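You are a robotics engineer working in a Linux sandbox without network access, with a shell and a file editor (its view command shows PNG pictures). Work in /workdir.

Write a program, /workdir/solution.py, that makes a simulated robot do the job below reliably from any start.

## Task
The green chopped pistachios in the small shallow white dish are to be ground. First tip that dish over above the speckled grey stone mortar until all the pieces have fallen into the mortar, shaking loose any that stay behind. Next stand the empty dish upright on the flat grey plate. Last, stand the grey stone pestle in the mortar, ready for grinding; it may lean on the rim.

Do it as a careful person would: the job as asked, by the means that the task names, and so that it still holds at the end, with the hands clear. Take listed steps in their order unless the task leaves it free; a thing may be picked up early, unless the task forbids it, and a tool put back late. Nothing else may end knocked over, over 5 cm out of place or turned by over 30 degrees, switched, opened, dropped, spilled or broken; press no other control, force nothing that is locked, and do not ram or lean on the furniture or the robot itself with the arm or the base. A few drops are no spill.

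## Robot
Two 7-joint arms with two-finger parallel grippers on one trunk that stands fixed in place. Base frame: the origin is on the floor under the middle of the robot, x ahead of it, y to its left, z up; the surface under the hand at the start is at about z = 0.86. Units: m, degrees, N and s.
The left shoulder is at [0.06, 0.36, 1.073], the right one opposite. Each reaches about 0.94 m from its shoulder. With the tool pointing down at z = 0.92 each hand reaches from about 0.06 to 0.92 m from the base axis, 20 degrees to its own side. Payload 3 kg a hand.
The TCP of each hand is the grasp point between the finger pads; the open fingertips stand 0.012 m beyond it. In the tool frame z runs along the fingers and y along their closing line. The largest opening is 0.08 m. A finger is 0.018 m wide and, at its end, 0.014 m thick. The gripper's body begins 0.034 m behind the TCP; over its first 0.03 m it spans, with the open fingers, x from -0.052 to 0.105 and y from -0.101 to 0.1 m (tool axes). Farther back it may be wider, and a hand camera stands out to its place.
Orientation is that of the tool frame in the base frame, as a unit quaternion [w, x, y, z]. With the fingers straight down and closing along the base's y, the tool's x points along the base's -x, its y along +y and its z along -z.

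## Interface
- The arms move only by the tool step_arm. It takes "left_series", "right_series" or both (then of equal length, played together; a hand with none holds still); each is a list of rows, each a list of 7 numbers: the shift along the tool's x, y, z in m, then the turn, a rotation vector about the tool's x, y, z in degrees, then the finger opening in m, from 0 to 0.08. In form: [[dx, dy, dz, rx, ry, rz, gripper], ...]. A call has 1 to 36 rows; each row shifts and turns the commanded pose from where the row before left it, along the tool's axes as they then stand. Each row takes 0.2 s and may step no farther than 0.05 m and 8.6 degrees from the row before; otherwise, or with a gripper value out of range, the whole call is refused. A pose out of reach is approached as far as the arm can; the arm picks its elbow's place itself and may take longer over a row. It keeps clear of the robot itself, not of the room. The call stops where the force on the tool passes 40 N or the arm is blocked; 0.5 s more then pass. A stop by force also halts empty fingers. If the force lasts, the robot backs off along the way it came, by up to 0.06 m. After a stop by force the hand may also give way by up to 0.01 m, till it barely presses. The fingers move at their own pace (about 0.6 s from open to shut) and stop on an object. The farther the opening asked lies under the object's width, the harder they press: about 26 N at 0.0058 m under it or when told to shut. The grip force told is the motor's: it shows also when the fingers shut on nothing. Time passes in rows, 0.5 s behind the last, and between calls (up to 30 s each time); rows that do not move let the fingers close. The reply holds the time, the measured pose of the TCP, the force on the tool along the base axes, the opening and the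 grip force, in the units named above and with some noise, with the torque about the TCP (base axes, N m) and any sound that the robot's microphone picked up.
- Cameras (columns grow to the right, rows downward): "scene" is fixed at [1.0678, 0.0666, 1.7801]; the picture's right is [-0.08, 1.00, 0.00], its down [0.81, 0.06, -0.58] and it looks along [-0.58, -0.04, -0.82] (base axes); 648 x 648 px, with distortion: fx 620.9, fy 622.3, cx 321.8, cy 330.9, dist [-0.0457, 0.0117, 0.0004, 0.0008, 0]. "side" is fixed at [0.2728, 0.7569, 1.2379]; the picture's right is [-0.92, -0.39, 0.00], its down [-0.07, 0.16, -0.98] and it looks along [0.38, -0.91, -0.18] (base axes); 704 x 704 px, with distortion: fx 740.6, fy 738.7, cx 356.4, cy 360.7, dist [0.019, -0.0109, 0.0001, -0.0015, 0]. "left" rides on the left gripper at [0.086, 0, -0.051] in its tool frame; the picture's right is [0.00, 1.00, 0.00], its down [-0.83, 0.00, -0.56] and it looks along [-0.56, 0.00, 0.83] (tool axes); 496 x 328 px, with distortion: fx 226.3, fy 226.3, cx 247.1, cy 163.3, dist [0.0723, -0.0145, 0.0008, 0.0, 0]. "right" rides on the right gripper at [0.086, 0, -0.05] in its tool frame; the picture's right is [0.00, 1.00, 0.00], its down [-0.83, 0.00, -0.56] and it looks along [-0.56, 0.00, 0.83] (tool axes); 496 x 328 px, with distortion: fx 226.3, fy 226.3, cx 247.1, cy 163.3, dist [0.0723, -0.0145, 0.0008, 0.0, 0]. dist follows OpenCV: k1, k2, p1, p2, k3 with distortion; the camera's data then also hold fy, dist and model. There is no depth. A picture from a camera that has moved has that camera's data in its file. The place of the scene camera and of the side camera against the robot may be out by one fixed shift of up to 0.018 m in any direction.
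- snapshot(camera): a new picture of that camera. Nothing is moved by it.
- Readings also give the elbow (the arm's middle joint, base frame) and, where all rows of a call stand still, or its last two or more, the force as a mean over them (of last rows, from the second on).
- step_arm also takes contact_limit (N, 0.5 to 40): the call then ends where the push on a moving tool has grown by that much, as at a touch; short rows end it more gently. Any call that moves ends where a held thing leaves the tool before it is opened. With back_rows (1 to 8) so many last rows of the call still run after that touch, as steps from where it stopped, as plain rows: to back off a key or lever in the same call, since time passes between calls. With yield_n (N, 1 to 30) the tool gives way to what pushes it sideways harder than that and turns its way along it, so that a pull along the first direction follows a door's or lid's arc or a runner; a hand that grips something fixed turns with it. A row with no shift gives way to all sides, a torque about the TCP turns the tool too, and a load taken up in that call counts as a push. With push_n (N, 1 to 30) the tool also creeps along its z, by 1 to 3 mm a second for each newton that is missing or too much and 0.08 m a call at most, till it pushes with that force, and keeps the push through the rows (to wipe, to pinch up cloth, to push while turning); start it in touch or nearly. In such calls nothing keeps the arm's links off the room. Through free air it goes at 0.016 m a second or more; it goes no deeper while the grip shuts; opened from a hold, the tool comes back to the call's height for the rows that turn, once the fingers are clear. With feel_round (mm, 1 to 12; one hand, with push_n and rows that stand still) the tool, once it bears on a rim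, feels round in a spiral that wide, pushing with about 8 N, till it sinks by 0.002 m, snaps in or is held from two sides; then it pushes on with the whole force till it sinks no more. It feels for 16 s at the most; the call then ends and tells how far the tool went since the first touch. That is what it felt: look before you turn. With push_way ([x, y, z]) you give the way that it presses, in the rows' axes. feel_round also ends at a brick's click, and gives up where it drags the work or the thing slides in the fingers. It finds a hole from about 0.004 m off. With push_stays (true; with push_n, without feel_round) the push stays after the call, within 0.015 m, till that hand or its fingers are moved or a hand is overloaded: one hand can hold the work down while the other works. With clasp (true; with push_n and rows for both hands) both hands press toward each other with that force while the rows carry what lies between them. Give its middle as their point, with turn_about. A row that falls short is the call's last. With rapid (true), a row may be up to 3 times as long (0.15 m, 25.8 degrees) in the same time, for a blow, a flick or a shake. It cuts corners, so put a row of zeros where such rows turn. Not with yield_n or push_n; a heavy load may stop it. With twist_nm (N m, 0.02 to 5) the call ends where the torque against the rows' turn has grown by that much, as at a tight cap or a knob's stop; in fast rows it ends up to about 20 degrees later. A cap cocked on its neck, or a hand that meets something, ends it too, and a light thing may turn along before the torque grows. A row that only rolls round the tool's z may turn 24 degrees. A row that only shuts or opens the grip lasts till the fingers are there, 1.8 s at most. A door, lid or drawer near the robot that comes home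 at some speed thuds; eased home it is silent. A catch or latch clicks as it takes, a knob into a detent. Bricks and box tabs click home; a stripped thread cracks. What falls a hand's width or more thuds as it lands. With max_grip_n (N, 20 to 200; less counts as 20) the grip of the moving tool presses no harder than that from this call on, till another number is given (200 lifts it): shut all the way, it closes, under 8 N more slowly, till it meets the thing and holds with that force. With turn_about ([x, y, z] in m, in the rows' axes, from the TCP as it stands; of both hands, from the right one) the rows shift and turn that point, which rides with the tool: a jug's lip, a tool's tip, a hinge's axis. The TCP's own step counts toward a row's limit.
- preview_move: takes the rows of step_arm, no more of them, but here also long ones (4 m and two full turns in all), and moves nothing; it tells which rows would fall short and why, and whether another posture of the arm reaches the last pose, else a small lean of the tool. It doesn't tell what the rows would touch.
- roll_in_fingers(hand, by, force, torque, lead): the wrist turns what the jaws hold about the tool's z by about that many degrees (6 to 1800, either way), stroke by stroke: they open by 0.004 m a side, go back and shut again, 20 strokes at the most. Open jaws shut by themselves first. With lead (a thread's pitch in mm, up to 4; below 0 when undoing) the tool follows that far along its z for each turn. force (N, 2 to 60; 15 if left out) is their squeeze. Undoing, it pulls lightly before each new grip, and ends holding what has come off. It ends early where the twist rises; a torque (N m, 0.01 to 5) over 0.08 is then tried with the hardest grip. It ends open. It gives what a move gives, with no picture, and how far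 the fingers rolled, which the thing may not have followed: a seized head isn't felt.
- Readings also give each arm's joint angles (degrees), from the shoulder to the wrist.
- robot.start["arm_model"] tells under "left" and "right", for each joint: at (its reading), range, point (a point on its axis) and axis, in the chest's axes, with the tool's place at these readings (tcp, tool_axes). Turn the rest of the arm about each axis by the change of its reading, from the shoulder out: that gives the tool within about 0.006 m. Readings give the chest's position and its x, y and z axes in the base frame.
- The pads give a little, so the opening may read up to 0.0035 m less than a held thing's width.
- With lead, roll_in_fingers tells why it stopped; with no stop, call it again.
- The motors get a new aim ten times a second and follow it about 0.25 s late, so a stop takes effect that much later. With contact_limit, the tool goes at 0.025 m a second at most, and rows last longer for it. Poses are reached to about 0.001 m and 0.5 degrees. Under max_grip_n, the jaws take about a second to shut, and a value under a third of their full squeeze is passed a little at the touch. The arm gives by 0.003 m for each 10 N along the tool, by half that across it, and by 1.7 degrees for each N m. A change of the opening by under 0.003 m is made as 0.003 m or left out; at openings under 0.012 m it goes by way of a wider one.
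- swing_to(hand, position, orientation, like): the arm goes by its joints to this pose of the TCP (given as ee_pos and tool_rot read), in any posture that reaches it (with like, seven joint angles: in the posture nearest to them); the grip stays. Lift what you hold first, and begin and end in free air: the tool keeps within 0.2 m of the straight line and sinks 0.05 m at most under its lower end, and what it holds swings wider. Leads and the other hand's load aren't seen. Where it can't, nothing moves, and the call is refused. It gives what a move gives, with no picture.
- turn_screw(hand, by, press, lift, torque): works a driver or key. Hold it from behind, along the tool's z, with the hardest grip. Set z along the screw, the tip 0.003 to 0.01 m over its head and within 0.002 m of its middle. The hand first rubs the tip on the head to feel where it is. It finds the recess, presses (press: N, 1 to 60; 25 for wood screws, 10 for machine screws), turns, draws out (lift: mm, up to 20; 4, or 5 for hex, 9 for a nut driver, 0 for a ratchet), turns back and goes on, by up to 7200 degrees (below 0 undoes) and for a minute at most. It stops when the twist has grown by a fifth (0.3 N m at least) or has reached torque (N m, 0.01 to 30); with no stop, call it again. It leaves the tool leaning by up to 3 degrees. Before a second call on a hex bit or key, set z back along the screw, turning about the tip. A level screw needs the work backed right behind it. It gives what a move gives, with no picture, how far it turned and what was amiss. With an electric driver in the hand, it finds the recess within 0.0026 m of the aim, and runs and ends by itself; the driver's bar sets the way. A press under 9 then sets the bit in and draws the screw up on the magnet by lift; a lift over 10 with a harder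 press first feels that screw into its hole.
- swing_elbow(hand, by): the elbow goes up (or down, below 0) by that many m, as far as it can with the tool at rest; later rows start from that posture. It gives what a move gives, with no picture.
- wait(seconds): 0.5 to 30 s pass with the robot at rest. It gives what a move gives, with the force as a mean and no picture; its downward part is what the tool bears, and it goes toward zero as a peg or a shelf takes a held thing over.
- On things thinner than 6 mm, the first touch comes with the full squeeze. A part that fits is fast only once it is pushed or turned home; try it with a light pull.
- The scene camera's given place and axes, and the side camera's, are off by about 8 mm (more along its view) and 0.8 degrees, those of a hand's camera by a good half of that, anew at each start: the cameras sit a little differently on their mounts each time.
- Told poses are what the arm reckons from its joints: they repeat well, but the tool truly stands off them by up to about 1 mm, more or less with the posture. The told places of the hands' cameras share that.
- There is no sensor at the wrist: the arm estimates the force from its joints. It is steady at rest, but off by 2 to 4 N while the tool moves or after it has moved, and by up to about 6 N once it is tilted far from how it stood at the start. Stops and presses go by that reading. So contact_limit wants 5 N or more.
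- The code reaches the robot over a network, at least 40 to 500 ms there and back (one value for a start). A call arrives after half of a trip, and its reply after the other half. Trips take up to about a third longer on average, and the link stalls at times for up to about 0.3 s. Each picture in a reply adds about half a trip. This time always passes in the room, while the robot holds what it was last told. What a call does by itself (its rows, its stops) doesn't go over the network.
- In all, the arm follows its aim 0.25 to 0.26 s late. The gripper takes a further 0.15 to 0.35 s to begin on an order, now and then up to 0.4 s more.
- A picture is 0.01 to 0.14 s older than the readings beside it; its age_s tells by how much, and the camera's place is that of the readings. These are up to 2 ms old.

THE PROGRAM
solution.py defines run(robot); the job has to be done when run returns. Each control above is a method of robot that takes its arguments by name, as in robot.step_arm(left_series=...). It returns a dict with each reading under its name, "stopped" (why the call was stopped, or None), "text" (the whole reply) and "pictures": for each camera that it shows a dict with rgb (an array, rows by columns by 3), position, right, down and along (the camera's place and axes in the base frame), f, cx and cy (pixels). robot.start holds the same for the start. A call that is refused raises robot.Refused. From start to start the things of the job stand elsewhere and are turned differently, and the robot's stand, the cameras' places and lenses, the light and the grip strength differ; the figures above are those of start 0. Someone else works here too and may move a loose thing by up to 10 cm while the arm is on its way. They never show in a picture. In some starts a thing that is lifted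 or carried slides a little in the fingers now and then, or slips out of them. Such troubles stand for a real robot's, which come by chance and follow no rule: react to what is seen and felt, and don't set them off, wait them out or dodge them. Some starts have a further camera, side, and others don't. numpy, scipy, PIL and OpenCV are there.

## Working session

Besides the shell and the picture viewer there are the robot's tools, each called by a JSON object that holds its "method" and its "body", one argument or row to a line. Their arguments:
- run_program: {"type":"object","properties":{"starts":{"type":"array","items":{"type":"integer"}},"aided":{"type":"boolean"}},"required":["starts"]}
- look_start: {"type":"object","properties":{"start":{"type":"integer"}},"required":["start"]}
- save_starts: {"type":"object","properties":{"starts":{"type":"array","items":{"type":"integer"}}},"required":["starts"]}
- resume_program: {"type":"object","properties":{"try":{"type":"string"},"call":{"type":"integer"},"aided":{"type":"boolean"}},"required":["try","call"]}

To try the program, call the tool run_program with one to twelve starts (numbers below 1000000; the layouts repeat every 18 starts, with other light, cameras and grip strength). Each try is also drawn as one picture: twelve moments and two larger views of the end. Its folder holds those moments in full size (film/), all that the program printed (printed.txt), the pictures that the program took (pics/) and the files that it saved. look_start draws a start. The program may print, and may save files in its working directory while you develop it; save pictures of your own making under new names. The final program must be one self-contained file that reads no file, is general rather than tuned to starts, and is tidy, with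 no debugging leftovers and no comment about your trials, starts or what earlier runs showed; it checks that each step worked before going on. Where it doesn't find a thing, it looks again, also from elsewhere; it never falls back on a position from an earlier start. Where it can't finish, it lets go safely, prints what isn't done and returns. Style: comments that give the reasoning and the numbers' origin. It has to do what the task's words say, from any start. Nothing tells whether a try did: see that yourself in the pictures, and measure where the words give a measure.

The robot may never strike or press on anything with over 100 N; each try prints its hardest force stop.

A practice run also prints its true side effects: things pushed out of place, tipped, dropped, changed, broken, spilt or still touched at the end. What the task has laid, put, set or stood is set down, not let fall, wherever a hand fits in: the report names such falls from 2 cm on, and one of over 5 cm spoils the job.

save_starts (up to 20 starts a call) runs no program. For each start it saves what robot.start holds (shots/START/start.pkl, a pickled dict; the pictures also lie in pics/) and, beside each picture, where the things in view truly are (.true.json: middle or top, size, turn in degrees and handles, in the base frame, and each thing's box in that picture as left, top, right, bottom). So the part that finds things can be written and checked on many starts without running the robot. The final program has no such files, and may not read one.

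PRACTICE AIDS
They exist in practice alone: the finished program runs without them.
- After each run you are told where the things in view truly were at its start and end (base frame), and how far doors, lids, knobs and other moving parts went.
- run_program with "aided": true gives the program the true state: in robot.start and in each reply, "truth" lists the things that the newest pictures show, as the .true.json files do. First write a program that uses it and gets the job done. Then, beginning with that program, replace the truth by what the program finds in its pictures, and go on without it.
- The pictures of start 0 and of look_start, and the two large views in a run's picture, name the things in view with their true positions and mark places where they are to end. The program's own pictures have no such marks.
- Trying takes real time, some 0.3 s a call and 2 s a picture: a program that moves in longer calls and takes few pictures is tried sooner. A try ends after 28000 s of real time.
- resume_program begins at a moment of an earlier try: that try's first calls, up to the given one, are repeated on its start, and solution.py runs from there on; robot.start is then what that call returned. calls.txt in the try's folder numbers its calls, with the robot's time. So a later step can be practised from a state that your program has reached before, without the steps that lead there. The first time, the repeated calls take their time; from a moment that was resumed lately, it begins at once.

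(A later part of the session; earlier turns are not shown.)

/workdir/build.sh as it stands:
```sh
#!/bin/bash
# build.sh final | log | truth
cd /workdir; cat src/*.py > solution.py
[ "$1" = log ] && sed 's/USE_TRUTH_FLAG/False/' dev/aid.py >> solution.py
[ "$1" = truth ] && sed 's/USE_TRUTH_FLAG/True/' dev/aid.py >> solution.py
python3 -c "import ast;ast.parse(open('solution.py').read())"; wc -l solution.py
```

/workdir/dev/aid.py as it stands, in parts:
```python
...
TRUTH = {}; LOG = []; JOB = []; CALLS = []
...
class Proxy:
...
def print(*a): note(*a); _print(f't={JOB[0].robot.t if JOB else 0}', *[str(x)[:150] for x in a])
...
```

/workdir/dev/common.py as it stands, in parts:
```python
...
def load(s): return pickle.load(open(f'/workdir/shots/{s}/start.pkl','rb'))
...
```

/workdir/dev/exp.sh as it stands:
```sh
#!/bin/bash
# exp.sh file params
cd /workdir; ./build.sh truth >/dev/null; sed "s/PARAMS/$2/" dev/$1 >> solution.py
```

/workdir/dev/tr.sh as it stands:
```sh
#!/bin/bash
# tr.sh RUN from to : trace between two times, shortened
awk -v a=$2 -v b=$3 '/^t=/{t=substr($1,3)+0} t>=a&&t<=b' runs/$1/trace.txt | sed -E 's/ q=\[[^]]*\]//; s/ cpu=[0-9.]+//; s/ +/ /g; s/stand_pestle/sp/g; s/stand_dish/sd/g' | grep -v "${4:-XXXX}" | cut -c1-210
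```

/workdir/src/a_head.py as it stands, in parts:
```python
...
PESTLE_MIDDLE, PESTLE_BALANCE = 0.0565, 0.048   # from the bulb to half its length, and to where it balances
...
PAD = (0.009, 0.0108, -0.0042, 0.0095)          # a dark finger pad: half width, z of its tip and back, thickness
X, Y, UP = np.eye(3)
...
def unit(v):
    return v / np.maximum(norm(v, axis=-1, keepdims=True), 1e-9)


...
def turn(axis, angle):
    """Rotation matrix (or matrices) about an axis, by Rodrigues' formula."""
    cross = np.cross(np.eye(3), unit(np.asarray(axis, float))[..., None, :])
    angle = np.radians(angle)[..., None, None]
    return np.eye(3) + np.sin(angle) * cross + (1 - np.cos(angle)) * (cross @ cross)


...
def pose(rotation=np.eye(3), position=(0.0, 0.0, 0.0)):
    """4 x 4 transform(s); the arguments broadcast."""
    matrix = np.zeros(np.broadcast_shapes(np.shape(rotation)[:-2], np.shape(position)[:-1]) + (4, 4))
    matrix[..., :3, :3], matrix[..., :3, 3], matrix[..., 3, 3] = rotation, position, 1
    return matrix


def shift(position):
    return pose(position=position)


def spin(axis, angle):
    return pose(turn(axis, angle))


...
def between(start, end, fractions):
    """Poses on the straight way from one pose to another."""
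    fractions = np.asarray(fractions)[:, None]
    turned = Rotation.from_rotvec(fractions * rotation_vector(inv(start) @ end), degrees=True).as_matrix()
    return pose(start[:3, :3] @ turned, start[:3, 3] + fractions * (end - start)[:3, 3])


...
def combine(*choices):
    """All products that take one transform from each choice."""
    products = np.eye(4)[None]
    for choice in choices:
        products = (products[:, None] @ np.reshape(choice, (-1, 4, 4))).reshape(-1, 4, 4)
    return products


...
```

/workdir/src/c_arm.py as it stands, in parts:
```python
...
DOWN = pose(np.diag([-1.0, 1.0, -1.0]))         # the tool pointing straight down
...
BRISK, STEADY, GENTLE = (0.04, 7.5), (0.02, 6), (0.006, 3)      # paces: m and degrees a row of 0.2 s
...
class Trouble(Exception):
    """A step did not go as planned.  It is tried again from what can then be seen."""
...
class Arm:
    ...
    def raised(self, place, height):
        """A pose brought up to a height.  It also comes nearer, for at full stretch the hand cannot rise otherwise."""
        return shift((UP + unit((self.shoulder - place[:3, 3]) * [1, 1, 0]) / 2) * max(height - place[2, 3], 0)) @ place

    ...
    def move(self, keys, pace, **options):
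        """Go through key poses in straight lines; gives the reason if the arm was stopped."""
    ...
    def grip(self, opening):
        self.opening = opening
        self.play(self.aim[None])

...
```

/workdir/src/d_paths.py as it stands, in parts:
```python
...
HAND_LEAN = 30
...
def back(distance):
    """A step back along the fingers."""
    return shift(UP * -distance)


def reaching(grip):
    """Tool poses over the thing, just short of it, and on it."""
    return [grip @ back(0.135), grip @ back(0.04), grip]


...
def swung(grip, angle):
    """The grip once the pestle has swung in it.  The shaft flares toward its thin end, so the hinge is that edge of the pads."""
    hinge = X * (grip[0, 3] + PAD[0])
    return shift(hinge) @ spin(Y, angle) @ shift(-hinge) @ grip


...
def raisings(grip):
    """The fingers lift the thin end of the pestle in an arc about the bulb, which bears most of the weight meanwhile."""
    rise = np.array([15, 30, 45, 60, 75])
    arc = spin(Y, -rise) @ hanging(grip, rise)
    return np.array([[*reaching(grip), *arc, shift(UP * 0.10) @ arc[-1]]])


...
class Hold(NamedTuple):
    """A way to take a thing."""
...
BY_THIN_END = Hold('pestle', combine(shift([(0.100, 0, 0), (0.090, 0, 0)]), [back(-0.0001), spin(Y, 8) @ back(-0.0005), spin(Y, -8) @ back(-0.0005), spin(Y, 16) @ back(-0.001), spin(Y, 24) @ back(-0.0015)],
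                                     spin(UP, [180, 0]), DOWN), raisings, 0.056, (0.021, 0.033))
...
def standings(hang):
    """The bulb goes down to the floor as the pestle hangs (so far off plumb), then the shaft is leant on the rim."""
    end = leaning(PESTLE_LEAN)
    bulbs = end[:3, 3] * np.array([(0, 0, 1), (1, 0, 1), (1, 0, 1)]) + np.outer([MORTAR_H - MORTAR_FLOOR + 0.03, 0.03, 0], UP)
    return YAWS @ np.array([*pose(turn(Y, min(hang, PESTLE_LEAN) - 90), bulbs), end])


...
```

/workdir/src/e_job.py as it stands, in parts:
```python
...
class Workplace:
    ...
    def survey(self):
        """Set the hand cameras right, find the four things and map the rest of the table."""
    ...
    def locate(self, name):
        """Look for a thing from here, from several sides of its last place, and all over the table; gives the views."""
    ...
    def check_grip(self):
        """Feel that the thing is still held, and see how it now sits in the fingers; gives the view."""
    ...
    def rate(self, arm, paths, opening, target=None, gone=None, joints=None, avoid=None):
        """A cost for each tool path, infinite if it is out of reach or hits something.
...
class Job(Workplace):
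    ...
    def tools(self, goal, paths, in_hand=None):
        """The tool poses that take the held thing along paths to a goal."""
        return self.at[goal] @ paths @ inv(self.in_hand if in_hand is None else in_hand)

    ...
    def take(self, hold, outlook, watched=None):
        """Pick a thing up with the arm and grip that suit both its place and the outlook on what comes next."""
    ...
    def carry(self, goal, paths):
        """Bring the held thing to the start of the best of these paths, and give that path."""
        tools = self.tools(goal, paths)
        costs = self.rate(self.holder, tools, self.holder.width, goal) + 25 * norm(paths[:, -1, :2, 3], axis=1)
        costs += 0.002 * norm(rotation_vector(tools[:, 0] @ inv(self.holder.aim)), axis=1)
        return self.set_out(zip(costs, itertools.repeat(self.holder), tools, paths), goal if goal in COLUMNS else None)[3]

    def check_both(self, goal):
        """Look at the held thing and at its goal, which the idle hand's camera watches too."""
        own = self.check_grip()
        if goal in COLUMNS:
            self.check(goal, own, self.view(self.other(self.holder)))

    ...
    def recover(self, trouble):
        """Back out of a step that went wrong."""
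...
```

```bash
cd /workdir
cat > dev/e8.py <<'E'

def run(robot):
    global print, HAND_LEAN
    import builtins
    P=builtins.print; print=lambda *a,**k:None
    TRUTH.clear(); LOG.clear(); CALLS.clear()
    robot=Proxy(robot); job=Job(robot); job.survey()
    def rel(arm):
        t=TRUTH['pestle']; c=(inv(arm.pose)@shift(t['centre']))[:3,3]; h=(inv(arm.pose)@shift(t['handles'][0]))[:3,3]
        return 1000*c, np.degrees(np.arctan2((c-h)[2],abs((c-h)[0])))
    for k,(s0,z0,lean) in enumerate(PARAMS):
        hold=Hold('pestle',combine(shift([(s0,0,z0)]),spin(Y,[0,8,-8]),spin(UP,[180,0]),DOWN),lambda g: np.array([[*reaching(g),g,g]]),.056,(.021,.04))
        def way(g):
            up=shift(UP*(.03 if lean==0 else .12))@g
            return np.array([*reaching(g),up,*[pose(turn(Y,-lean*f)@g[:3,:3],up[:3,3]) for f in (.5,1)]])
        try:
            job.locate('pestle'); job.take(hold,lambda a,g: job.rate(a,job.at['pestle']@way(g)[None],.03,'pestle').min())
        except Trouble as e:
            P('take',e); job.recover(Trouble()); continue
        arm=job.holder; g=inv(job.at['pestle'])@arm.aim; path=job.at['pestle']@way(g); t0=robot.t; lost=False
        last=rel(arm); out=[f'{np.round(last[0]).astype(int)}{last[1]:.0f}']
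        poses=[*between(arm.aim,path[3],[.15,.3,.5,.75,1]),*(between(path[3],path[5],np.linspace(0,1,7)[1:]) if lean else [])]+[shift(UP*.015)@path[-1],path[-1]]*16
        for p in poses:
            st=arm.move(p,(.01,6))
            if st or arm.width<.02: out.append(f'LOST {robot.t-t0:.1f}s z={arm.pose[2,3]:.3f} w={arm.width}'); lost=True; break
            now=rel(arm)
            if norm(now[0]-last[0])>2.2: out.append(f'{robot.t-t0:.0f}s{np.round(now[0]).astype(int)}{now[1]:.0f}'); last=now
        P(s0,z0,lean,arm.width,' '.join(out).replace('  ',' ').replace('[ ','['))
        if not lost: arm.move(path[-2:1:-1],STEADY,contact_limit=14)
        job.holder=job.hold=None; arm.grip(.056); arm.move(arm.aim@back(.05),STEADY); arm.move(arm.raised(arm.aim,1.02),STEADY)
E
dev/exp.sh e8.py "[(.05,0,0),(.065,0,70),(.05,0,0),(.065,0,70),(.065,0,70)]"
```

```text
(no output)
```

{"method": "run_program", "body": {
  "starts": [3,0,1],
  "aided": true
}}

```text
start 3: the program ran to its end; ended at 211 s after 183 calls; force stops 0; side effects: none; picture: runs/020_start3/film.png
truly, at the start (base frame, m): dish of chopped pistachios middle [0.85, 0.273, 0.875], turned -162.0 degrees; mortar middle [0.74, 0.001, 0.905], turned -70.0 degrees; side plate middle [0.55, -0.383, 0.87], turned -101.0 degrees; pestle middle [0.555, 0.139, 0.879], turned 59.0 degrees
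truly, at the end (base frame, m): dish of chopped pistachios middle [0.85, 0.273, 0.875], turned -162.0 degrees; mortar middle [0.74, 0.001, 0.905], turned -70.0 degrees; side plate middle [0.55, -0.383, 0.87], turned -101.0 degrees; pestle middle [0.554, 0.096, 0.879], turned 57.0 degrees; ramekin of semolina middle [0.92, 0.06, 0.883], turned -90.0 degrees
truly, parts that move: utensil drawer slides from 0 (shut) to 340 (open) mm: 0 at the start, 0 to 0 on the way, 0 at the end
take the pestle is no longer where it was
0.065 0 70 0.0 [-8 0 0]-4 LOST 30.7s z=0.999 w=0.0
0.05 0 0 0.0295 [5 0 -1]-4
0.065 0 70 0.0 [-8 0 1]-3 LOST 4.4s z=0.969 w=0.0
0.065 0 70 0.026 [-9 0 1]-3

start 0: the program ran to its end; ended at 41 s after 33 calls; force stops 0; side effects: none; picture: runs/020_start0/film.png
truly, at the start (base frame, m): dish of chopped pistachios middle [0.782, 0.055, 0.875], turned 9.0 degrees; mortar middle [0.546, 0.083, 0.905], turned 17.0 degrees; side plate middle [0.545, -0.225, 0.87], turned 159.0 degrees; pestle middle [0.776, 0.217, 0.879], turned 166.0 degrees; mortar top [0.546, 0.083, 0.884], turned 17.0 degrees
truly, at the end (base frame, m): dish of chopped pistachios middle [0.782, 0.055, 0.875], turned 9.0 degrees; mortar middle [0.546, 0.083, 0.905], turned 17.0 degrees; side plate middle [0.545, -0.225, 0.87], turned 159.0 degrees; pestle middle [0.84, 0.251, 0.879], turned 157.0 degrees; mortar top [0.546, 0.083, 0.884], turned 17.0 degrees; ramekin of semolina middle [0.92, 0.16, 0.883], turned -90.0 degrees; ramekin of gram flour middle [1.04, 0.17, 0.883], turned -90.0 degrees; fluted ramekin middle [0.937, -0.03, 0.879], turned -90.0 degrees; pinch bowl middle [0.863, -0.061, 0.881], turned -90.0 degrees; utensil drawer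 middle [0.663, 0.01, 0.742], slid to 0.0 (shut 0.0, open 0.34); kitchen scale middle [1.17, 0.35, 0.869], turned -90.0 degrees; small bowl middle [1.03, -0.055, 0.888], turned -90.0 degrees; bowl of flour middle [1.2, 0.18, 0.894], turned -90.0 degrees
truly, parts that move: kitchen scale tare button slides from 0 (shut) to 2 (open) mm: -0 at the start, -0 to -0 on the way, -0 at the end; utensil drawer slides from 0 (shut) to 340 (open) mm: 0 at the start, 0 to 0 on the way, 0 at the end
take the pestle is no longer where it was
take there is no way for the hand to its next place
0.05 0 0 0.0 [-6 2 1]-11 3s[-3 3 18]-11 LOST 5.1s z=0.906 w=0.0
take there is no way for the hand to its next place
take there is no way for the hand to its next place

start 1: the program ran to its end; ended at 237 s after 223 calls; force stops 0; side effects: none; picture: runs/020_start1/film.png
truly, at the start (base frame, m): dish of chopped pistachios middle [0.902, 0.285, 0.875], turned 21.0 degrees; mortar middle [0.542, 0.06, 0.905], turned -108.0 degrees; side plate middle [0.542, -0.156, 0.87], turned -80.0 degrees; pestle middle [0.706, 0.179, 0.879], turned -96.0 degrees; mortar top [0.542, 0.06, 0.884], turned -108.0 degrees
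truly, at the end (base frame, m): dish of chopped pistachios middle [0.902, 0.285, 0.875], turned 21.0 degrees; mortar middle [0.542, 0.06, 0.905], turned -108.0 degrees; side plate middle [0.542, -0.156, 0.87], turned -80.0 degrees; pestle middle [0.716, 0.242, 0.879], turned -97.0 degrees; mortar top [0.542, 0.06, 0.884], turned -108.0 degrees; ramekin of semolina middle [0.92, 0.11, 0.883], turned -90.0 degrees; utensil drawer middle [0.663, -0.04, 0.742], slid to 0.0 (shut 0.0, open 0.34); ramekin of gram flour middle [1.04, 0.12, 0.883], turned -90.0 degrees; kitchen scale tare button middle [1.084, 0.245, 0.879], slid to -0.0 (shut 0.0, open 0.002); pinch bowl middle [0.863, -0.111, 0.881], turned -90.0 degrees
truly, parts that move: utensil drawer slides from 0 (shut) to 340 (open) mm: 0 at the start, 0 to 0 on the way, 0 at the end; kitchen scale tare button slides from 0 (shut) to 2 (open) mm: -0 at the start, -0 to -0 on the way, -0 at the end
0.05 0 0 0.0 [6 0 0]-3 21s[8 -1 31]-3 LOST 21.8s z=0.911 w=0.0
0.065 0 70 0.026 [-8 0 0]-3
0.05 0 0 0.0294 [7 0 1]-3
0.065 0 70 0.0 [-10  0  1]-4 LOST 9.7s z=1.000 w=0.0
0.065 0 70 0.026 [-9 0 0]-3
```

```bash
cd /workdir
cat > dev/e9.py <<'E'

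def run(robot):
    global print, HAND_LEAN
    import builtins
    P=builtins.print; print=lambda *a,**k:None
    TRUTH.clear(); LOG.clear(); CALLS.clear()
    robot=Proxy(robot); job=Job(robot); job.survey()
    def rel(arm):
        t=TRUTH['pestle']; c=(inv(arm.pose)@shift(t['centre']))[:3,3]; h=(inv(arm.pose)@shift(t['handles'][0]))[:3,3]; a=unit(h-c)
        a=unit(turn(np.cross(a,inv(arm.pose)[:3,:3]@UP),3.3)@a)
        s=-c@a; p=c+a*s
        return c,f"({1000*(s+PESTLE_MIDDLE):.0f},{1000*p[0]:.0f},{1000*p[2]:.0f}|{np.degrees(np.arctan2(-a[2],a[0]*np.sign(g[0,0]))):.0f})"
    for k,(s0,HAND_LEAN) in enumerate(PARAMS):
        hold=BY_THIN_END._replace(grips=combine(shift([(s0,0,0.0003)]),spin(Y,[0,8,-8]),spin(UP,[180,0]),DOWN),paths=lambda g: np.array([[*reaching(g),g,g]]))
        try:
            job.locate('pestle'); job.take(hold,lambda a,g: job.rate(a,job.at['pestle']@raisings(g)[:,:-1],.03,'pestle').min())
        except Trouble as e:
            P('take',str(e)[:20]); job.recover(Trouble()); continue
        arm=job.holder; g=inv(job.at['pestle'])@arm.aim; path=job.at['pestle']@raisings(g)[0]; out=[]; t0=robot.t; lost=False; last=0
        top=shift(UP*.035)@path[-2]
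        for p,pace in [(path[3:-1],(.012,6)),(top,STEADY)]+[([shift(UP*-.015)@top,top]*3,(.01,3))]*14:
            st=arm.move(p,pace)
            if st or arm.width<.02: out.append(f'LOST {robot.t-t0:.1f}s z={arm.pose[2,3]:.3f}'); lost=True; break
            c,txt=rel(arm)
            if norm(c-last)>.0025: out.append(f'{robot.t-t0:.0f}s{txt}'); last=c
        P(s0,HAND_LEAN,' '.join(out),'' if lost else f'kept {robot.t-t0:.0f}s')
        if not lost:
            arm.move(path[-2],GENTLE,contact_limit=14); arm.move(path[-3:1:-1],GENTLE,contact_limit=14)
        job.holder=job.hold=None; arm.grip(.056); arm.move(arm.aim@back(.05),STEADY); arm.move(arm.raised(arm.aim,1.02),STEADY)
E
dev/exp.sh e9.py "[(.102,0)]*5"
```

```text
(no output)
```

{"method": "run_program", "body": {
  "starts": [3,21,0,1,7],
  "aided": true
}}

```text
start 3: the program ran to its end; ended at 171 s after 100 calls; force stops 0; side effects: none; picture: runs/021_start3/film.png
truly, at the start (base frame, m): dish of chopped pistachios middle [0.85, 0.273, 0.875], turned -162.0 degrees; mortar middle [0.74, 0.001, 0.905], turned -70.0 degrees; side plate middle [0.55, -0.383, 0.87], turned -101.0 degrees; pestle middle [0.555, 0.139, 0.879], turned 59.0 degrees
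truly, at the end (base frame, m): dish of chopped pistachios middle [0.85, 0.273, 0.875], turned -162.0 degrees; mortar middle [0.74, 0.001, 0.905], turned -70.0 degrees; side plate middle [0.55, -0.383, 0.87], turned -101.0 degrees; pestle middle [0.495, 0.011, 0.878], turned 52.0 degrees; pinch bowl middle [0.863, -0.161, 0.881], turned -90.0 degrees
truly, parts that move: utensil drawer slides from 0 (shut) to 340 (open) mm: 0 at the start, 0 to 0 on the way, 0 at the end
take the pestle is no lon
0.102 0 4s(109,8,2|74) 20s(111,9,2|80) kept 47s
0.102 0 4s(110,8,3|70) LOST 15.6s z=1.016 
0.102 0 4s(109,7,2|76) LOST 27.4s z=1.022 
0.102 0 LOST 2.6s z=0.968

start 21: the program ran to its end; ended at 176 s after 102 calls; force stops 0; side effects: none; picture: runs/021_start21/film.png
truly, at the start (base frame, m): dish of chopped pistachios middle [0.85, 0.273, 0.875], turned -161.0 degrees; mortar middle [0.74, 0.001, 0.905], turned -70.0 degrees; side plate middle [0.55, -0.383, 0.87], turned -101.0 degrees; pestle middle [0.555, 0.139, 0.879], turned 59.0 degrees
truly, at the end (base frame, m): dish of chopped pistachios middle [0.85, 0.273, 0.875], turned -161.0 degrees; mortar middle [0.74, 0.001, 0.905], turned -70.0 degrees; side plate middle [0.55, -0.383, 0.87], turned -101.0 degrees; pestle middle [0.477, 0.009, 0.879], turned 59.0 degrees; utensil drawer middle [0.663, -0.09, 0.742], slid to 0.0 (shut 0.0, open 0.34)
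truly, parts that move: utensil drawer slides from 0 (shut) to 340 (open) mm: 0 at the start, 0 to 0 on the way, 0 at the end
take the pestle is no lon
0.102 0 LOST 2.0s z=0.952 
0.102 0 4s(114,9,4|68) 22s(113,9,3|70) 40s(133,38,20|62) LOST 40.4s z=1.023 
0.102 0 4s(107,-7,3|67) LOST 4.7s z=1.022 
0.102 0 4s(113,9,3|70) 22s(114,9,3|73) kept 46s

start 0: the program ran to its end; ended at 82 s after 38 calls; force stops 0; side effects: none; picture: runs/021_start0/film.png
truly, at the start (base frame, m): dish of chopped pistachios middle [0.782, 0.055, 0.875], turned 9.0 degrees; mortar middle [0.546, 0.083, 0.905], turned 17.0 degrees; side plate middle [0.545, -0.225, 0.87], turned 159.0 degrees; pestle middle [0.776, 0.217, 0.879], turned 166.0 degrees; mortar top [0.546, 0.083, 0.884], turned 17.0 degrees
truly, at the end (base frame, m): dish of chopped pistachios middle [0.782, 0.055, 0.875], turned 9.0 degrees; mortar middle [0.546, 0.083, 0.905], turned 17.0 degrees; side plate middle [0.545, -0.225, 0.87], turned 159.0 degrees; pestle middle [0.817, 0.206, 0.879], turned 167.0 degrees; mortar top [0.546, 0.083, 0.884], turned 17.0 degrees; ramekin of semolina middle [0.936, 0.153, 0.883], turned -94.0 degrees; ramekin of gram flour middle [1.04, 0.17, 0.883], turned -90.0 degrees; pinch bowl middle [0.863, -0.061, 0.881], turned -90.0 degrees; fluted ramekin middle [0.937, -0.03, 0.879], turned -90.0 degrees; utensil drawer middle [0.663, 0.01, 0.742], slid to 0.0 (shut 0.0, open 0.34); small bowl middle [1.03, -0.055, 0.888], turned -90.0 degrees
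truly, parts that move: kitchen scale tare button slides from 0 (shut) to 2 (open) mm: -0 at the start, -0 to -0 on the way, -0 at the end; utensil drawer slides from 0 (shut) to 340 (open) mm: 0 at the start, 0 to 0 on the way, 0 at the end
0.102 0 4s(112,9,3|72) 12s(114,10,3|75) 18s(117,10,2|80) 48s(118,11,2|82) kept 52s
take there is no way for 
take there is no way for 
take there is no way for 
take there is no way for

start 1: the program ran to its end; ended at 335 s after 154 calls; force stops 0; side effects: none; picture: runs/021_start1/film.png
truly, at the start (base frame, m): dish of chopped pistachios middle [0.902, 0.285, 0.875], turned 21.0 degrees; mortar middle [0.542, 0.06, 0.905], turned -108.0 degrees; side plate middle [0.542, -0.156, 0.87], turned -80.0 degrees; pestle middle [0.706, 0.179, 0.879], turned -96.0 degrees; mortar top [0.542, 0.06, 0.884], turned -108.0 degrees
truly, at the end (base frame, m): dish of chopped pistachios middle [0.902, 0.285, 0.875], turned 21.0 degrees; mortar middle [0.542, 0.06, 0.905], turned -108.0 degrees; side plate middle [0.542, -0.156, 0.87], turned -80.0 degrees; pestle middle [0.705, 0.149, 0.879], turned -95.0 degrees; mortar top [0.542, 0.06, 0.884], turned -108.0 degrees; ramekin of semolina middle [0.92, 0.11, 0.883], turned -90.0 degrees; utensil drawer middle [0.663, -0.04, 0.742], slid to 0.0 (shut 0.0, open 0.34); pinch bowl middle [0.863, -0.111, 0.881], turned -90.0 degrees; ramekin of gram flour middle [1.04, 0.12, 0.883], turned -90.0 degrees; fluted ramekin middle [0.937, -0.08, 0.879], turned -90.0 degrees; kitchen scale tare button middle [1.084, 0.245, 0.879], slid to -0.0 (shut 0.0, open 0.002)
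truly, parts that move: utensil drawer slides from 0 (shut) to 340 (open) mm: 0 at the start, 0 to 0 on the way, 0 at the end; kitchen scale tare button slides from 0 (shut) to 2 (open) mm: -0 at the start, -0 to -0 on the way, -0 at the end
0.102 0 4s(103,-0,2|-2) kept 46s
0.102 0 4s(101,-0,2|-2) kept 46s
0.102 0 4s(103,-0,1|-2) 25s(103,0,1|4) kept 46s
0.102 0 4s(103,-0,2|-2) 31s(103,0,2|4) kept 46s
0.102 0 4s(102,-0,2|-2) 25s(103,0,2|2) kept 46s

start 7: the program ran to its end; ended at 2 s after 10 calls; force stops 0; side effects: none; picture: runs/021_start7/film.png
truly, at the start (base frame, m): dish of chopped pistachios middle [0.764, 0.158, 0.875], turned 7.0 degrees; mortar middle [0.6, 0.083, 0.905], turned 178.0 degrees; side plate middle [0.593, -0.269, 0.87], turned 72.0 degrees; pestle middle [0.859, 0.324, 0.879], turned 24.0 degrees; mortar top [0.6, 0.083, 0.884], turned 178.0 degrees
truly, at the end (base frame, m): dish of chopped pistachios middle [0.764, 0.158, 0.875], turned 7.0 degrees; mortar middle [0.6, 0.083, 0.905], turned 178.0 degrees; side plate middle [0.593, -0.269, 0.87], turned 72.0 degrees; pestle middle [0.859, 0.324, 0.879], turned 24.0 degrees; mortar top [0.6, 0.083, 0.884], turned 178.0 degrees
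take there is no way for 
take there is no way for 
take there is no way for 
take there is no way for 
take there is no way for
```

```bash
cd /workdir
python3 - <<'E'
s=open('src/d_paths.py').read()
s=s.replace("hinge = X * (grip[0, 3] + PAD[0])","hinge = X * min(grip[0, 3] + PAD[0], 0.122)")
open('src/d_paths.py','w').write(s)
E
dev/exp.sh e9.py "[(.120,0)]*5"
```

```text
(no output)
```

{"method": "run_program", "body": {
  "starts": [3,21,0,1,11],
  "aided": true
}}

```text
start 3: the program ran to its end; ended at 187 s after 103 calls; force stops 0; side effects: pestle on the floor; picture: runs/022_start3/film.png
truly, at the start (base frame, m): dish of chopped pistachios middle [0.85, 0.273, 0.875], turned -162.0 degrees; mortar middle [0.74, 0.001, 0.905], turned -70.0 degrees; side plate middle [0.55, -0.383, 0.87], turned -101.0 degrees; pestle middle [0.555, 0.139, 0.879], turned 59.0 degrees
truly, at the end (base frame, m): dish of chopped pistachios middle [0.85, 0.273, 0.875], turned -162.0 degrees; mortar middle [0.74, 0.001, 0.905], turned -70.0 degrees; side plate middle [0.55, -0.383, 0.87], turned -101.0 degrees; pestle middle [0.379, 0.069, 0.019], turned -142.0 degrees
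truly, parts that move: utensil drawer slides from 0 (shut) to 340 (open) mm: 0 at the start, 0 to 0 on the way, 0 at the end
0.12 0 4s(125,2,1|70) 15s(126,1,0|72) LOST 17.0s z=1.026 
0.12 0 4s(127,2,1|70) 5s(127,3,1|73) 14s(127,1,0|77) LOST 23.2s z=1.034 
0.12 0 4s(124,-4,1|71) kept 47s
0.12 0 4s(125,-2,1|69) LOST 7.1s z=1.020 
0.12 0 4s(124,-3,1|70) LOST 5.5s z=1.033

start 21: the program ran to its end; ended at 138 s after 89 calls; force stops 0; side effects: none; picture: runs/022_start21/film.png
truly, at the start (base frame, m): dish of chopped pistachios middle [0.85, 0.273, 0.875], turned -161.0 degrees; mortar middle [0.74, 0.001, 0.905], turned -70.0 degrees; side plate middle [0.55, -0.383, 0.87], turned -101.0 degrees; pestle middle [0.555, 0.139, 0.879], turned 59.0 degrees
truly, at the end (base frame, m): dish of chopped pistachios middle [0.85, 0.273, 0.875], turned -161.0 degrees; mortar middle [0.74, 0.001, 0.905], turned -70.0 degrees; side plate middle [0.55, -0.383, 0.87], turned -101.0 degrees; pestle middle [0.501, 0.127, 0.877], turned 70.0 degrees; utensil drawer middle [0.663, -0.09, 0.742], slid to 0.0 (shut 0.0, open 0.34)
truly, parts that move: utensil drawer slides from 0 (shut) to 340 (open) mm: 0 at the start, 0 to 0 on the way, 0 at the end
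take the pestle is no lon
0.12 0 LOST 2.3s z=0.965 
0.12 0 4s(122,-1,0|74) 34s(124,-0,0|84) kept 46s
0.12 0 4s(123,1,0|74) LOST 9.8s z=1.019 
0.12 0 LOST 3.1s z=0.991

start 0: the program ran to its end; ended at 63 s after 32 calls; force stops 0; side effects: none; picture: runs/022_start0/film.png
truly, at the start (base frame, m): dish of chopped pistachios middle [0.782, 0.055, 0.875], turned 9.0 degrees; mortar middle [0.546, 0.083, 0.905], turned 17.0 degrees; side plate middle [0.545, -0.225, 0.87], turned 159.0 degrees; pestle middle [0.776, 0.217, 0.879], turned 166.0 degrees; mortar top [0.546, 0.083, 0.884], turned 17.0 degrees
truly, at the end (base frame, m): dish of chopped pistachios middle [0.782, 0.055, 0.875], turned 9.0 degrees; mortar middle [0.546, 0.083, 0.905], turned 17.0 degrees; side plate middle [0.545, -0.225, 0.87], turned 159.0 degrees; pestle middle [0.806, 0.209, 0.879], turned 165.0 degrees; mortar top [0.546, 0.083, 0.884], turned 17.0 degrees; ramekin of semolina middle [0.92, 0.16, 0.883], turned -90.0 degrees; ramekin of gram flour middle [1.04, 0.17, 0.883], turned -90.0 degrees; pinch bowl middle [0.863, -0.061, 0.881], turned -90.0 degrees; fluted ramekin middle [0.937, -0.03, 0.879], turned -90.0 degrees; utensil drawer middle [0.663, 0.01, 0.742], slid to 0.0 (shut 0.0, open 0.34); small bowl middle [1.03, -0.055, 0.888], turned -90.0 degrees
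truly, parts that move: kitchen scale tare button slides from 0 (shut) to 2 (open) mm: -0 at the start, -0 to -0 on the way, -0 at the end; utensil drawer slides from 0 (shut) to 340 (open) mm: 0 at the start, 0 to 0 on the way, 0 at the end
0.12 0 4s(126,3,1|67) 8s(126,3,1|69) LOST 36.6s z=1.031 
take there is no way for 
take there is no way for 
take there is no way for 
take there is no way for

start 1: the program ran to its end; ended at 226 s after 117 calls; force stops 0; side effects: none; picture: runs/022_start1/film.png
truly, at the start (base frame, m): dish of chopped pistachios middle [0.902, 0.285, 0.875], turned 21.0 degrees; mortar middle [0.542, 0.06, 0.905], turned -108.0 degrees; side plate middle [0.542, -0.156, 0.87], turned -80.0 degrees; pestle middle [0.706, 0.179, 0.879], turned -96.0 degrees; mortar top [0.542, 0.06, 0.884], turned -108.0 degrees
truly, at the end (base frame, m): dish of chopped pistachios middle [0.902, 0.285, 0.875], turned 21.0 degrees; mortar middle [0.542, 0.06, 0.905], turned -108.0 degrees; side plate middle [0.542, -0.156, 0.87], turned -80.0 degrees; pestle middle [0.776, 0.219, 0.875], turned -74.0 degrees; mortar top [0.542, 0.06, 0.884], turned -108.0 degrees; ramekin of semolina middle [0.92, 0.11, 0.883], turned -90.0 degrees; ramekin of gram flour middle [1.04, 0.12, 0.883], turned -90.0 degrees; kitchen scale tare button middle [1.084, 0.245, 0.879], slid to -0.0 (shut 0.0, open 0.002); utensil drawer middle [0.663, -0.04, 0.742], slid to 0.0 (shut 0.0, open 0.34); pinch bowl middle [0.863, -0.111, 0.881], turned -90.0 degrees
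truly, parts that move: kitchen scale tare button slides from 0 (shut) to 2 (open) mm: -0 at the start, -0 to -0 on the way, -0 at the end; utensil drawer slides from 0 (shut) to 340 (open) mm: 0 at the start, 0 to 0 on the way, 0 at the end
take the pestle is no lon
0.12 0 LOST 2.1s z=0.958 
0.12 0 4s(121,-5,-3|58) 10s(121,-5,-2|64) 20s(121,-6,-2|69) kept 46s
0.12 0 4s(121,-6,-3|59) 8s(122,-5,-1|77) 43s(122,-4,-1|79) 46s(123,-4,-0|85) kept 46s
0.12 0 4s(121,-4,-3|57) 8s(121,-4,-2|60) kept 46s

start 11: the program ran to its end; ended at 1 s after 10 calls; force stops 0; side effects: none; picture: runs/022_start11/film.png
truly, at the start (base frame, m): dish of chopped pistachios middle [0.861, 0.221, 0.875], turned -135.0 degrees; mortar middle [0.686, 0.021, 0.905], turned 170.0 degrees; side plate middle [0.611, -0.3, 0.87], turned 88.0 degrees; pestle middle [0.692, 0.172, 0.879], turned 168.0 degrees; mortar top [0.686, 0.021, 0.884], turned 170.0 degrees
truly, at the end (base frame, m): dish of chopped pistachios middle [0.861, 0.221, 0.875], turned -135.0 degrees; mortar middle [0.686, 0.021, 0.905], turned 170.0 degrees; side plate middle [0.611, -0.3, 0.87], turned 88.0 degrees; pestle middle [0.692, 0.172, 0.879], turned 168.0 degrees; mortar top [0.686, 0.021, 0.884], turned 170.0 degrees
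take there is no way for 
take there is no way for 
take there is no way for 
take there is no way for 
take there is no way for
```

```bash
cd /workdir
cat > dev/e10.py <<'E'

def run(robot):
    global print, HAND_LEAN, BY_THIN_END
    import builtins
    P=builtins.print; print=lambda *a,**k:None
    TRUTH.clear(); LOG.clear(); CALLS.clear(); HAND_LEAN=0
    robot=Proxy(robot); job=Job(robot); job.survey()
    BY_THIN_END=BY_THIN_END._replace(grips=combine(shift([(.116,0,0.0003)]),spin(Y,[0,8,-8]),spin(UP,[180,0]),DOWN))
    for k in range(6):
        try:
            job.locate('pestle'); job.take(BY_THIN_END,lambda a,g: 0); job.check_grip()
            arm=job.holder; path=job.carry('mortar',standings(18)); job.check_both('mortar'); break
        except Trouble as e:
            P('take',str(e)[:60]); job.recover(Trouble()); continue
    top=shift(UP*-.02)@job.tools('mortar',path[0])
    for k in range(PARAMS):
        st=arm.move([shift(UP*.01)@top,top]*3,(.01,3))
        if st or arm.width<.02: P('LOST',robot.t); break
    else: P('released')
    arm.grip(.056); arm.move(shift(UP*.06)@arm.aim,STEADY); robot.wait(seconds=2); P(TRUTH['pestle'])
E
dev/exp.sh e10.py "50"
```

```text
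(no output)
```

{"method": "run_program", "body": {
  "starts": [3,21,0,39],
  "aided": true
}}

```text
start 3: the program ran to its end; ended at 89 s after 52 calls; force stops 0; side effects: none; picture: runs/023_start3/film.png
truly, at the start (base frame, m): dish of chopped pistachios middle [0.85, 0.273, 0.875], turned -162.0 degrees; mortar middle [0.74, 0.001, 0.905], turned -70.0 degrees; side plate middle [0.55, -0.383, 0.87], turned -101.0 degrees; pestle middle [0.555, 0.139, 0.879], turned 59.0 degrees
truly, at the end (base frame, m): dish of chopped pistachios middle [0.85, 0.273, 0.875], turned -162.0 degrees; mortar middle [0.74, 0.001, 0.905], turned -70.0 degrees; side plate middle [0.55, -0.383, 0.87], turned -101.0 degrees; pestle middle [0.757, -0.013, 0.94], turned 134.0 degrees; mortar top [0.74, 0.001, 0.884], turned -70.0 degrees; pinch bowl middle [0.863, -0.161, 0.881], turned -90.0 degrees; ramekin of semolina middle [0.92, 0.06, 0.883], turned -90.0 degrees; fluted ramekin middle [0.937, -0.13, 0.879], turned -90.0 degrees; utensil drawer middle [0.663, -0.09, 0.742], slid to 0.0 (shut 0.0, open 0.34); small bowl middle [1.03, -0.155, 0.888], turned -90.0 degrees; mixing bowl middle [0.9, -0.35, 0.919], turned -90.0 degrees; ramekin of gram flour middle [1.04, 0.07, 0.883], turned -90.0 degrees
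truly, parts that move: utensil drawer slides from 0 (shut) to 340 (open) mm: 0 at the start, 0 to 0 on the way, 0 at the end
LOST 84.2
{'name': 'pestle', 'centre': [0.757, -0.013, 0.94], 'size': [0.151, 0.039, 0.039], 'yaw': 134.0, 'tilt': 123, 'foot_top_z': [0.872, 1.009], 'handles': [[0.77, -0.03, 0.962]]}

start 21: the program ran to its end; ended at 121 s after 72 calls; force stops 0; side effects: none; picture: runs/023_start21/film.png
truly, at the start (base frame, m): dish of chopped pistachios middle [0.85, 0.273, 0.875], turned -161.0 degrees; mortar middle [0.74, 0.001, 0.905], turned -70.0 degrees; side plate middle [0.55, -0.383, 0.87], turned -101.0 degrees; pestle middle [0.555, 0.139, 0.879], turned 59.0 degrees
truly, at the end (base frame, m): dish of chopped pistachios middle [0.85, 0.273, 0.875], turned -161.0 degrees; mortar middle [0.74, 0.001, 0.905], turned -70.0 degrees; side plate middle [0.55, -0.383, 0.87], turned -101.0 degrees; pestle middle [0.73, -0.016, 0.944], turned 60.0 degrees; pinch bowl middle [0.863, -0.161, 0.881], turned -90.0 degrees; ramekin of semolina middle [0.92, 0.06, 0.883], turned -90.0 degrees; fluted ramekin middle [0.937, -0.13, 0.879], turned -90.0 degrees; utensil drawer middle [0.663, -0.09, 0.742], slid to 0.0 (shut 0.0, open 0.34); small bowl middle [1.031, -0.155, 0.888], turned -90.0 degrees; mixing bowl middle [0.9, -0.35, 0.919], turned -90.0 degrees; ramekin of gram flour middle [1.04, 0.07, 0.883], turned -90.0 degrees
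truly, parts that move: utensil drawer slides from 0 (shut) to 340 (open) mm: 0 at the start, 0 to 0 on the way, 0 at the end
released
{'name': 'pestle', 'centre': [0.73, -0.016, 0.944], 'size': [0.151, 0.039, 0.039], 'yaw': 60.0, 'tilt': 44, 'foot_top_z': [0.877, 1.011], 'handles': [[0.717, -0.037, 0.962]]}

start 0: the program crashed; ended at 33 s after 22 calls; force stops 0; side effects: none; picture: runs/023_start0/film.png
truly, at the start (base frame, m): dish of chopped pistachios middle [0.782, 0.055, 0.875], turned 9.0 degrees; mortar middle [0.546, 0.083, 0.905], turned 17.0 degrees; side plate middle [0.545, -0.225, 0.87], turned 159.0 degrees; pestle middle [0.776, 0.217, 0.879], turned 166.0 degrees; mortar top [0.546, 0.083, 0.884], turned 17.0 degrees
truly, at the end (base frame, m): dish of chopped pistachios middle [0.782, 0.055, 0.875], turned 9.0 degrees; mortar middle [0.546, 0.083, 0.905], turned 17.0 degrees; side plate middle [0.545, -0.225, 0.87], turned 159.0 degrees; pestle middle [0.808, 0.209, 0.879], turned 165.0 degrees; mortar top [0.546, 0.083, 0.884], turned 17.0 degrees; ramekin of semolina middle [0.92, 0.16, 0.883], turned -90.0 degrees; ramekin of gram flour middle [1.04, 0.17, 0.883], turned -90.0 degrees; pinch bowl middle [0.863, -0.061, 0.881], turned -90.0 degrees; fluted ramekin middle [0.937, -0.03, 0.879], turned -90.0 degrees; utensil drawer middle [0.663, 0.01, 0.742], slid to 0.0 (shut 0.0, open 0.34); small bowl middle [1.03, -0.055, 0.888], turned -90.0 degrees
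truly, parts that move: kitchen scale tare button slides from 0 (shut) to 2 (open) mm: -0 at the start, -0 to -0 on the way, -0 at the end; utensil drawer slides from 0 (shut) to 340 (open) mm: 0 at the start, 0 to 0 on the way, 0 at the end
take the left arm stopped: stopped in row 5 (left hand): the held
take there is no way for the hand to its next place
take there is no way for the hand to its next place
take there is no way for the hand to its next place
take there is no way for the hand to its next place
take there is no way for the hand to its next place
Traceback (most recent call last):
  File "solution.py", line 1424, in run
    top=shift(UP*-.02)@job.tools('mortar',path[0])
                                          ^^^^
UnboundLocalError: cannot access local variable 'path' where it is not associated with a value

start 39: the program ran to its end; ended at 147 s after 72 calls; force stops 0; side effects: none; picture: runs/023_start39/film.png
truly, at the start (base frame, m): dish of chopped pistachios middle [0.85, 0.273, 0.875], turned -162.0 degrees; mortar middle [0.74, 0.001, 0.905], turned -70.0 degrees; side plate middle [0.55, -0.383, 0.87], turned -101.0 degrees; pestle middle [0.555, 0.139, 0.879], turned 59.0 degrees; mortar top [0.74, 0.001, 0.884], turned -70.0 degrees
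truly, at the end (base frame, m): dish of chopped pistachios middle [0.85, 0.273, 0.875], turned -162.0 degrees; mortar middle [0.74, 0.001, 0.905], turned -70.0 degrees; side plate middle [0.55, -0.383, 0.87], turned -101.0 degrees; pestle middle [0.724, -0.01, 0.944], turned 42.0 degrees; mortar top [0.74, 0.001, 0.884], turned -70.0 degrees; pinch bowl middle [0.863, -0.161, 0.881], turned -90.0 degrees; ramekin of semolina middle [0.92, 0.06, 0.883], turned -90.0 degrees; fluted ramekin middle [0.937, -0.13, 0.879], turned -90.0 degrees; utensil drawer middle [0.663, -0.09, 0.742], slid to 0.0 (shut 0.0, open 0.34); small bowl middle [1.03, -0.155, 0.888], turned -90.0 degrees; ramekin of gram flour middle [1.04, 0.07, 0.883], turned -90.0 degrees; mixing bowl middle [0.9, -0.35, 0.919], turned -90.0 degrees
truly, parts that move: utensil drawer slides from 0 (shut) to 340 (open) mm: 0 at the start, 0 to 0 on the way, 0 at the end
released
{'name': 'pestle', 'centre': [0.724, -0.01, 0.944], 'size': [0.151, 0.039, 0.039], 'yaw': 42.0, 'tilt': 48, 'foot_top_z': [0.873, 1.014], 'handles': [[0.706, -0.027, 0.962]]}
```

```bash
cd /workdir
for r in 016_start2 016_start4 016_start5 016_start8 015_start3; do echo == $r; dev/tr.sh $r 0 400 'find mortar\|find plate\|find dish' | grep -A6 'lower<sp' | sed -E 's/stopped in.*\): //; s/; the c.*//' | cut -c1-170|grep -v find; done
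python3 - <<'E'
import pickle,glob,numpy as np
for r in sorted(glob.glob('/workdir/runs/01[56]_*')):
    L=pickle.load(open(r+'/log.pkl','rb')); out=[]
    for e in [x for x in L if x['tag']=='check<stand_pestle' or x['tag']=='stand_pestle'][-1:]+L[-1:]:
        t=e['truth']['pestle']; m=np.array(e['truth']['mortar']['centre']); c=np.array(t['centre']); a=np.array(t['handles'][0])-c; a/=np.linalg.norm(a)
        out.append(f"c={np.round(1000*(c-m+[0,0,.045]))} lean~{np.degrees(np.arccos(a[2])):.0f} az={np.degrees(np.arctan2(a[1],a[0])):.0f} bulb~{np.round(1000*(c-a*.0565-m+[0,0,.045]))}")
    print(r[-11:],' | '.join(out))
E
```

```text
== 016_start2
t=123.8 l lower<sp n=8 p=[0.5885, 0.1432, 0.9892] w=0.0266 F=[1.9, 0.3, -1.6] held err=[-0.2 1.1 -0.6] tilt=59 the force on the tool changed by as much as was asked
t=124.8 l sp n=1 p=[0.5884, 0.1434, 0.9897] w=0.0266 F=[3.0, -2.3, -0.2] held err=[ 0.3 1.5 -2.1] tilt=59 
t=126.2 l grip<release<sp n=1 p=[0.5882, 0.1451, 0.9888] w=0.0557 F=[1.9, 0.7, 2.9] 
t=128.0 l release<sp n=5 p=[0.5976, 0.1114, 1.0256] w=0.0557 F=[0.7, 0.8, 0.6] 
t=129.6 l release<sp n=4 p=[0.5701, 0.1238, 1.0847] w=0.0557 F=[2.1, 1.1, 1.1] 
== 016_start4
t=89.7 l lower<sp n=8 p=[0.639, -0.0491, 0.9967] w=0.0266 F=[3.5, 1.9, -1.7] held err=[-0.2 0.2 -0.2] tilt=65 the force on the tool changed by as much as was asked
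t=90.5 l sp n=1 p=[0.639, -0.0495, 0.9971] w=0.0266 F=[3.6, 5.7, -1.0] held err=[-0.3 -0.5 -4.2] tilt=65 
t=92.2 l grip<release<sp n=1 p=[0.6392, -0.0498, 0.9967] w=0.0557 F=[1.1, 0.4, 0.7] 
t=93.8 l release<sp n=5 p=[0.6587, -0.0148, 1.0243] w=0.0557 F=[0.6, -2.0, 0.2] 
t=95.2 l release<sp n=4 p=[0.6339, 0.0017, 1.0842] w=0.0557 F=[0.2, 0.1, 0.1] 
== 016_start5
t=112.9 l lower<sp n=8 p=[0.622, 0.0725, 0.9999] w=0.0271 F=[0.3, -1.4, -4.0] held err=[ 0.9 2.3 -2.7] tilt=53 the force on the tool changed by as much as was asked
t=113.8 l sp n=1 p=[0.6219, 0.0722, 0.9999] w=0.0271 F=[0.3, -1.0, -4.0] held err=[ 0.8 2. -3.5] tilt=53 
t=115.1 l grip<release<sp n=1 p=[0.6215, 0.0718, 1.0] w=0.0558 F=[-1.0, -1.1, 0.4] 
t=116.8 l release<sp n=5 p=[0.6258, 0.089, 1.0469] w=0.0558 F=[-0.8, -1.3, -1.7] 
t=118.1 l release<sp n=3 p=[0.6095, 0.0972, 1.0847] w=0.0558 F=[-0.1, -1.3, -0.8] 
== 016_start8
t=103.4 r lower<sp n=8 p=[0.528, -0.0082, 1.0096] w=0.027 F=[-1.4, 0.0, -1.8] held err=[ 0.9 0.3 -0.4] tilt=70 the force on the tool changed by as much as was asked; the 
t=105.0 r sp n=5 p=[0.5052, -0.0036, 1.0014] w=0.027 F=[4.2, -0.9, -1.3] held err=[-2.8 1.2 -1.6] tilt=53 
t=106.4 r grip<release<sp n=1 p=[0.5052, -0.0036, 1.0015] w=0.056 F=[0.3, -0.3, -1.7] 
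t=108.0 r release<sp n=5 p=[0.4923, -0.0005, 1.0481] w=0.056 F=[0.5, -2.0, -1.8] 
t=109.3 r release<sp n=3 p=[0.478, -0.0117, 1.0854] w=0.056 F=[0.1, -0.6, 0.3] 
== 015_start3
t=193.1 r lower<sp n=8 p=[0.7274, -0.0211, 0.9964] w=0.0267 F=[0.5, 0.3, -0.8] held err=[-1.4 1.4 -0.6] tilt=114 the force on the tool changed by as much as was asked; th
t=195.2 r sp n=7 p=[0.7124, -0.0456, 0.9878] w=0.0267 F=[4.0, 4.0, -0.6] held err=[-1.5 -0.7 4.9] tilt=128 
t=196.8 r grip<release<sp n=1 p=[0.7124, -0.0453, 0.988] w=0.0558 F=[1.2, 0.5, 0.3] 
t=198.4 r release<sp n=5 p=[0.7023, -0.063, 1.0331] w=0.0558 F=[1.2, 1.5, -0.4] 
t=199.7 r release<sp n=3 p=[0.6786, -0.0739, 1.0856] w=0.0558 F=[0.6, 0.9, -0.5] 
/015_start0 c=[ 18. -20. 127.] lean~30 az=-37 bulb~[-5. -3. 78.] | c=[ 23. -26.  89.] lean~33 az=-38 bulb~[-2. -7. 42.]
015_start10 c=[ 26. -27. 123.] lean~40 az=-47 bulb~[ 1. -1. 80.] | c=[ 12. -15.  84.] lean~54 az=-47 bulb~[-19.  18.  51.]
015_start11 c=[ 34. -18. 123.] lean~37 az=-34 bulb~[ 6.  1. 78.] | c=[ 16. -12.  84.] lean~54 az=-35 bulb~[-21.  14.  50.]
015_start16 c=[-23. -24. 126.] lean~36 az=-137 bulb~[ 2. -1. 81.] | c=[-16. -14.  85.] lean~53 az=-135 bulb~[16. 18. 51.]
/015_start3 c=[ -9. -18. 129.] lean~24 az=-125 bulb~[ 4.  0. 77.] | c=[-10. -20.  80.] lean~45 az=-125 bulb~[13. 12. 40.]
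/015_start6 c=[ 30.   2. 125.] lean~32 az=-7 bulb~[ 0.  6. 77.] | c=[33.  2. 89.] lean~37 az=-9 bulb~[-1.  8. 44.]
/016_start2 c=[-10.  36. 124.] lean~36 az=103 bulb~[-2.  4. 78.] | c=[-11.  32.  93.] lean~39 az=106 bulb~[-1. -2. 49.]
/016_start4 c=[-19. -34. 123.] lean~30 az=-122 bulb~[ -4. -10.  74.] | c=[-17. -31.  96.] lean~34 az=-123 bulb~[-0. -5. 49.]
/016_start5 c=[  9.  38. 123.] lean~40 az=72 bulb~[-2.  4. 79.] | c=[ 2. 20. 84.] lean~53 az=75 bulb~[ -9. -24.  50.]
/016_start8 c=[-25.   6. 128.] lean~27 az=163 bulb~[-1. -1. 78.] | c=[-18.   7.  84.] lean~54 az=161 bulb~[25. -8. 50.]
```

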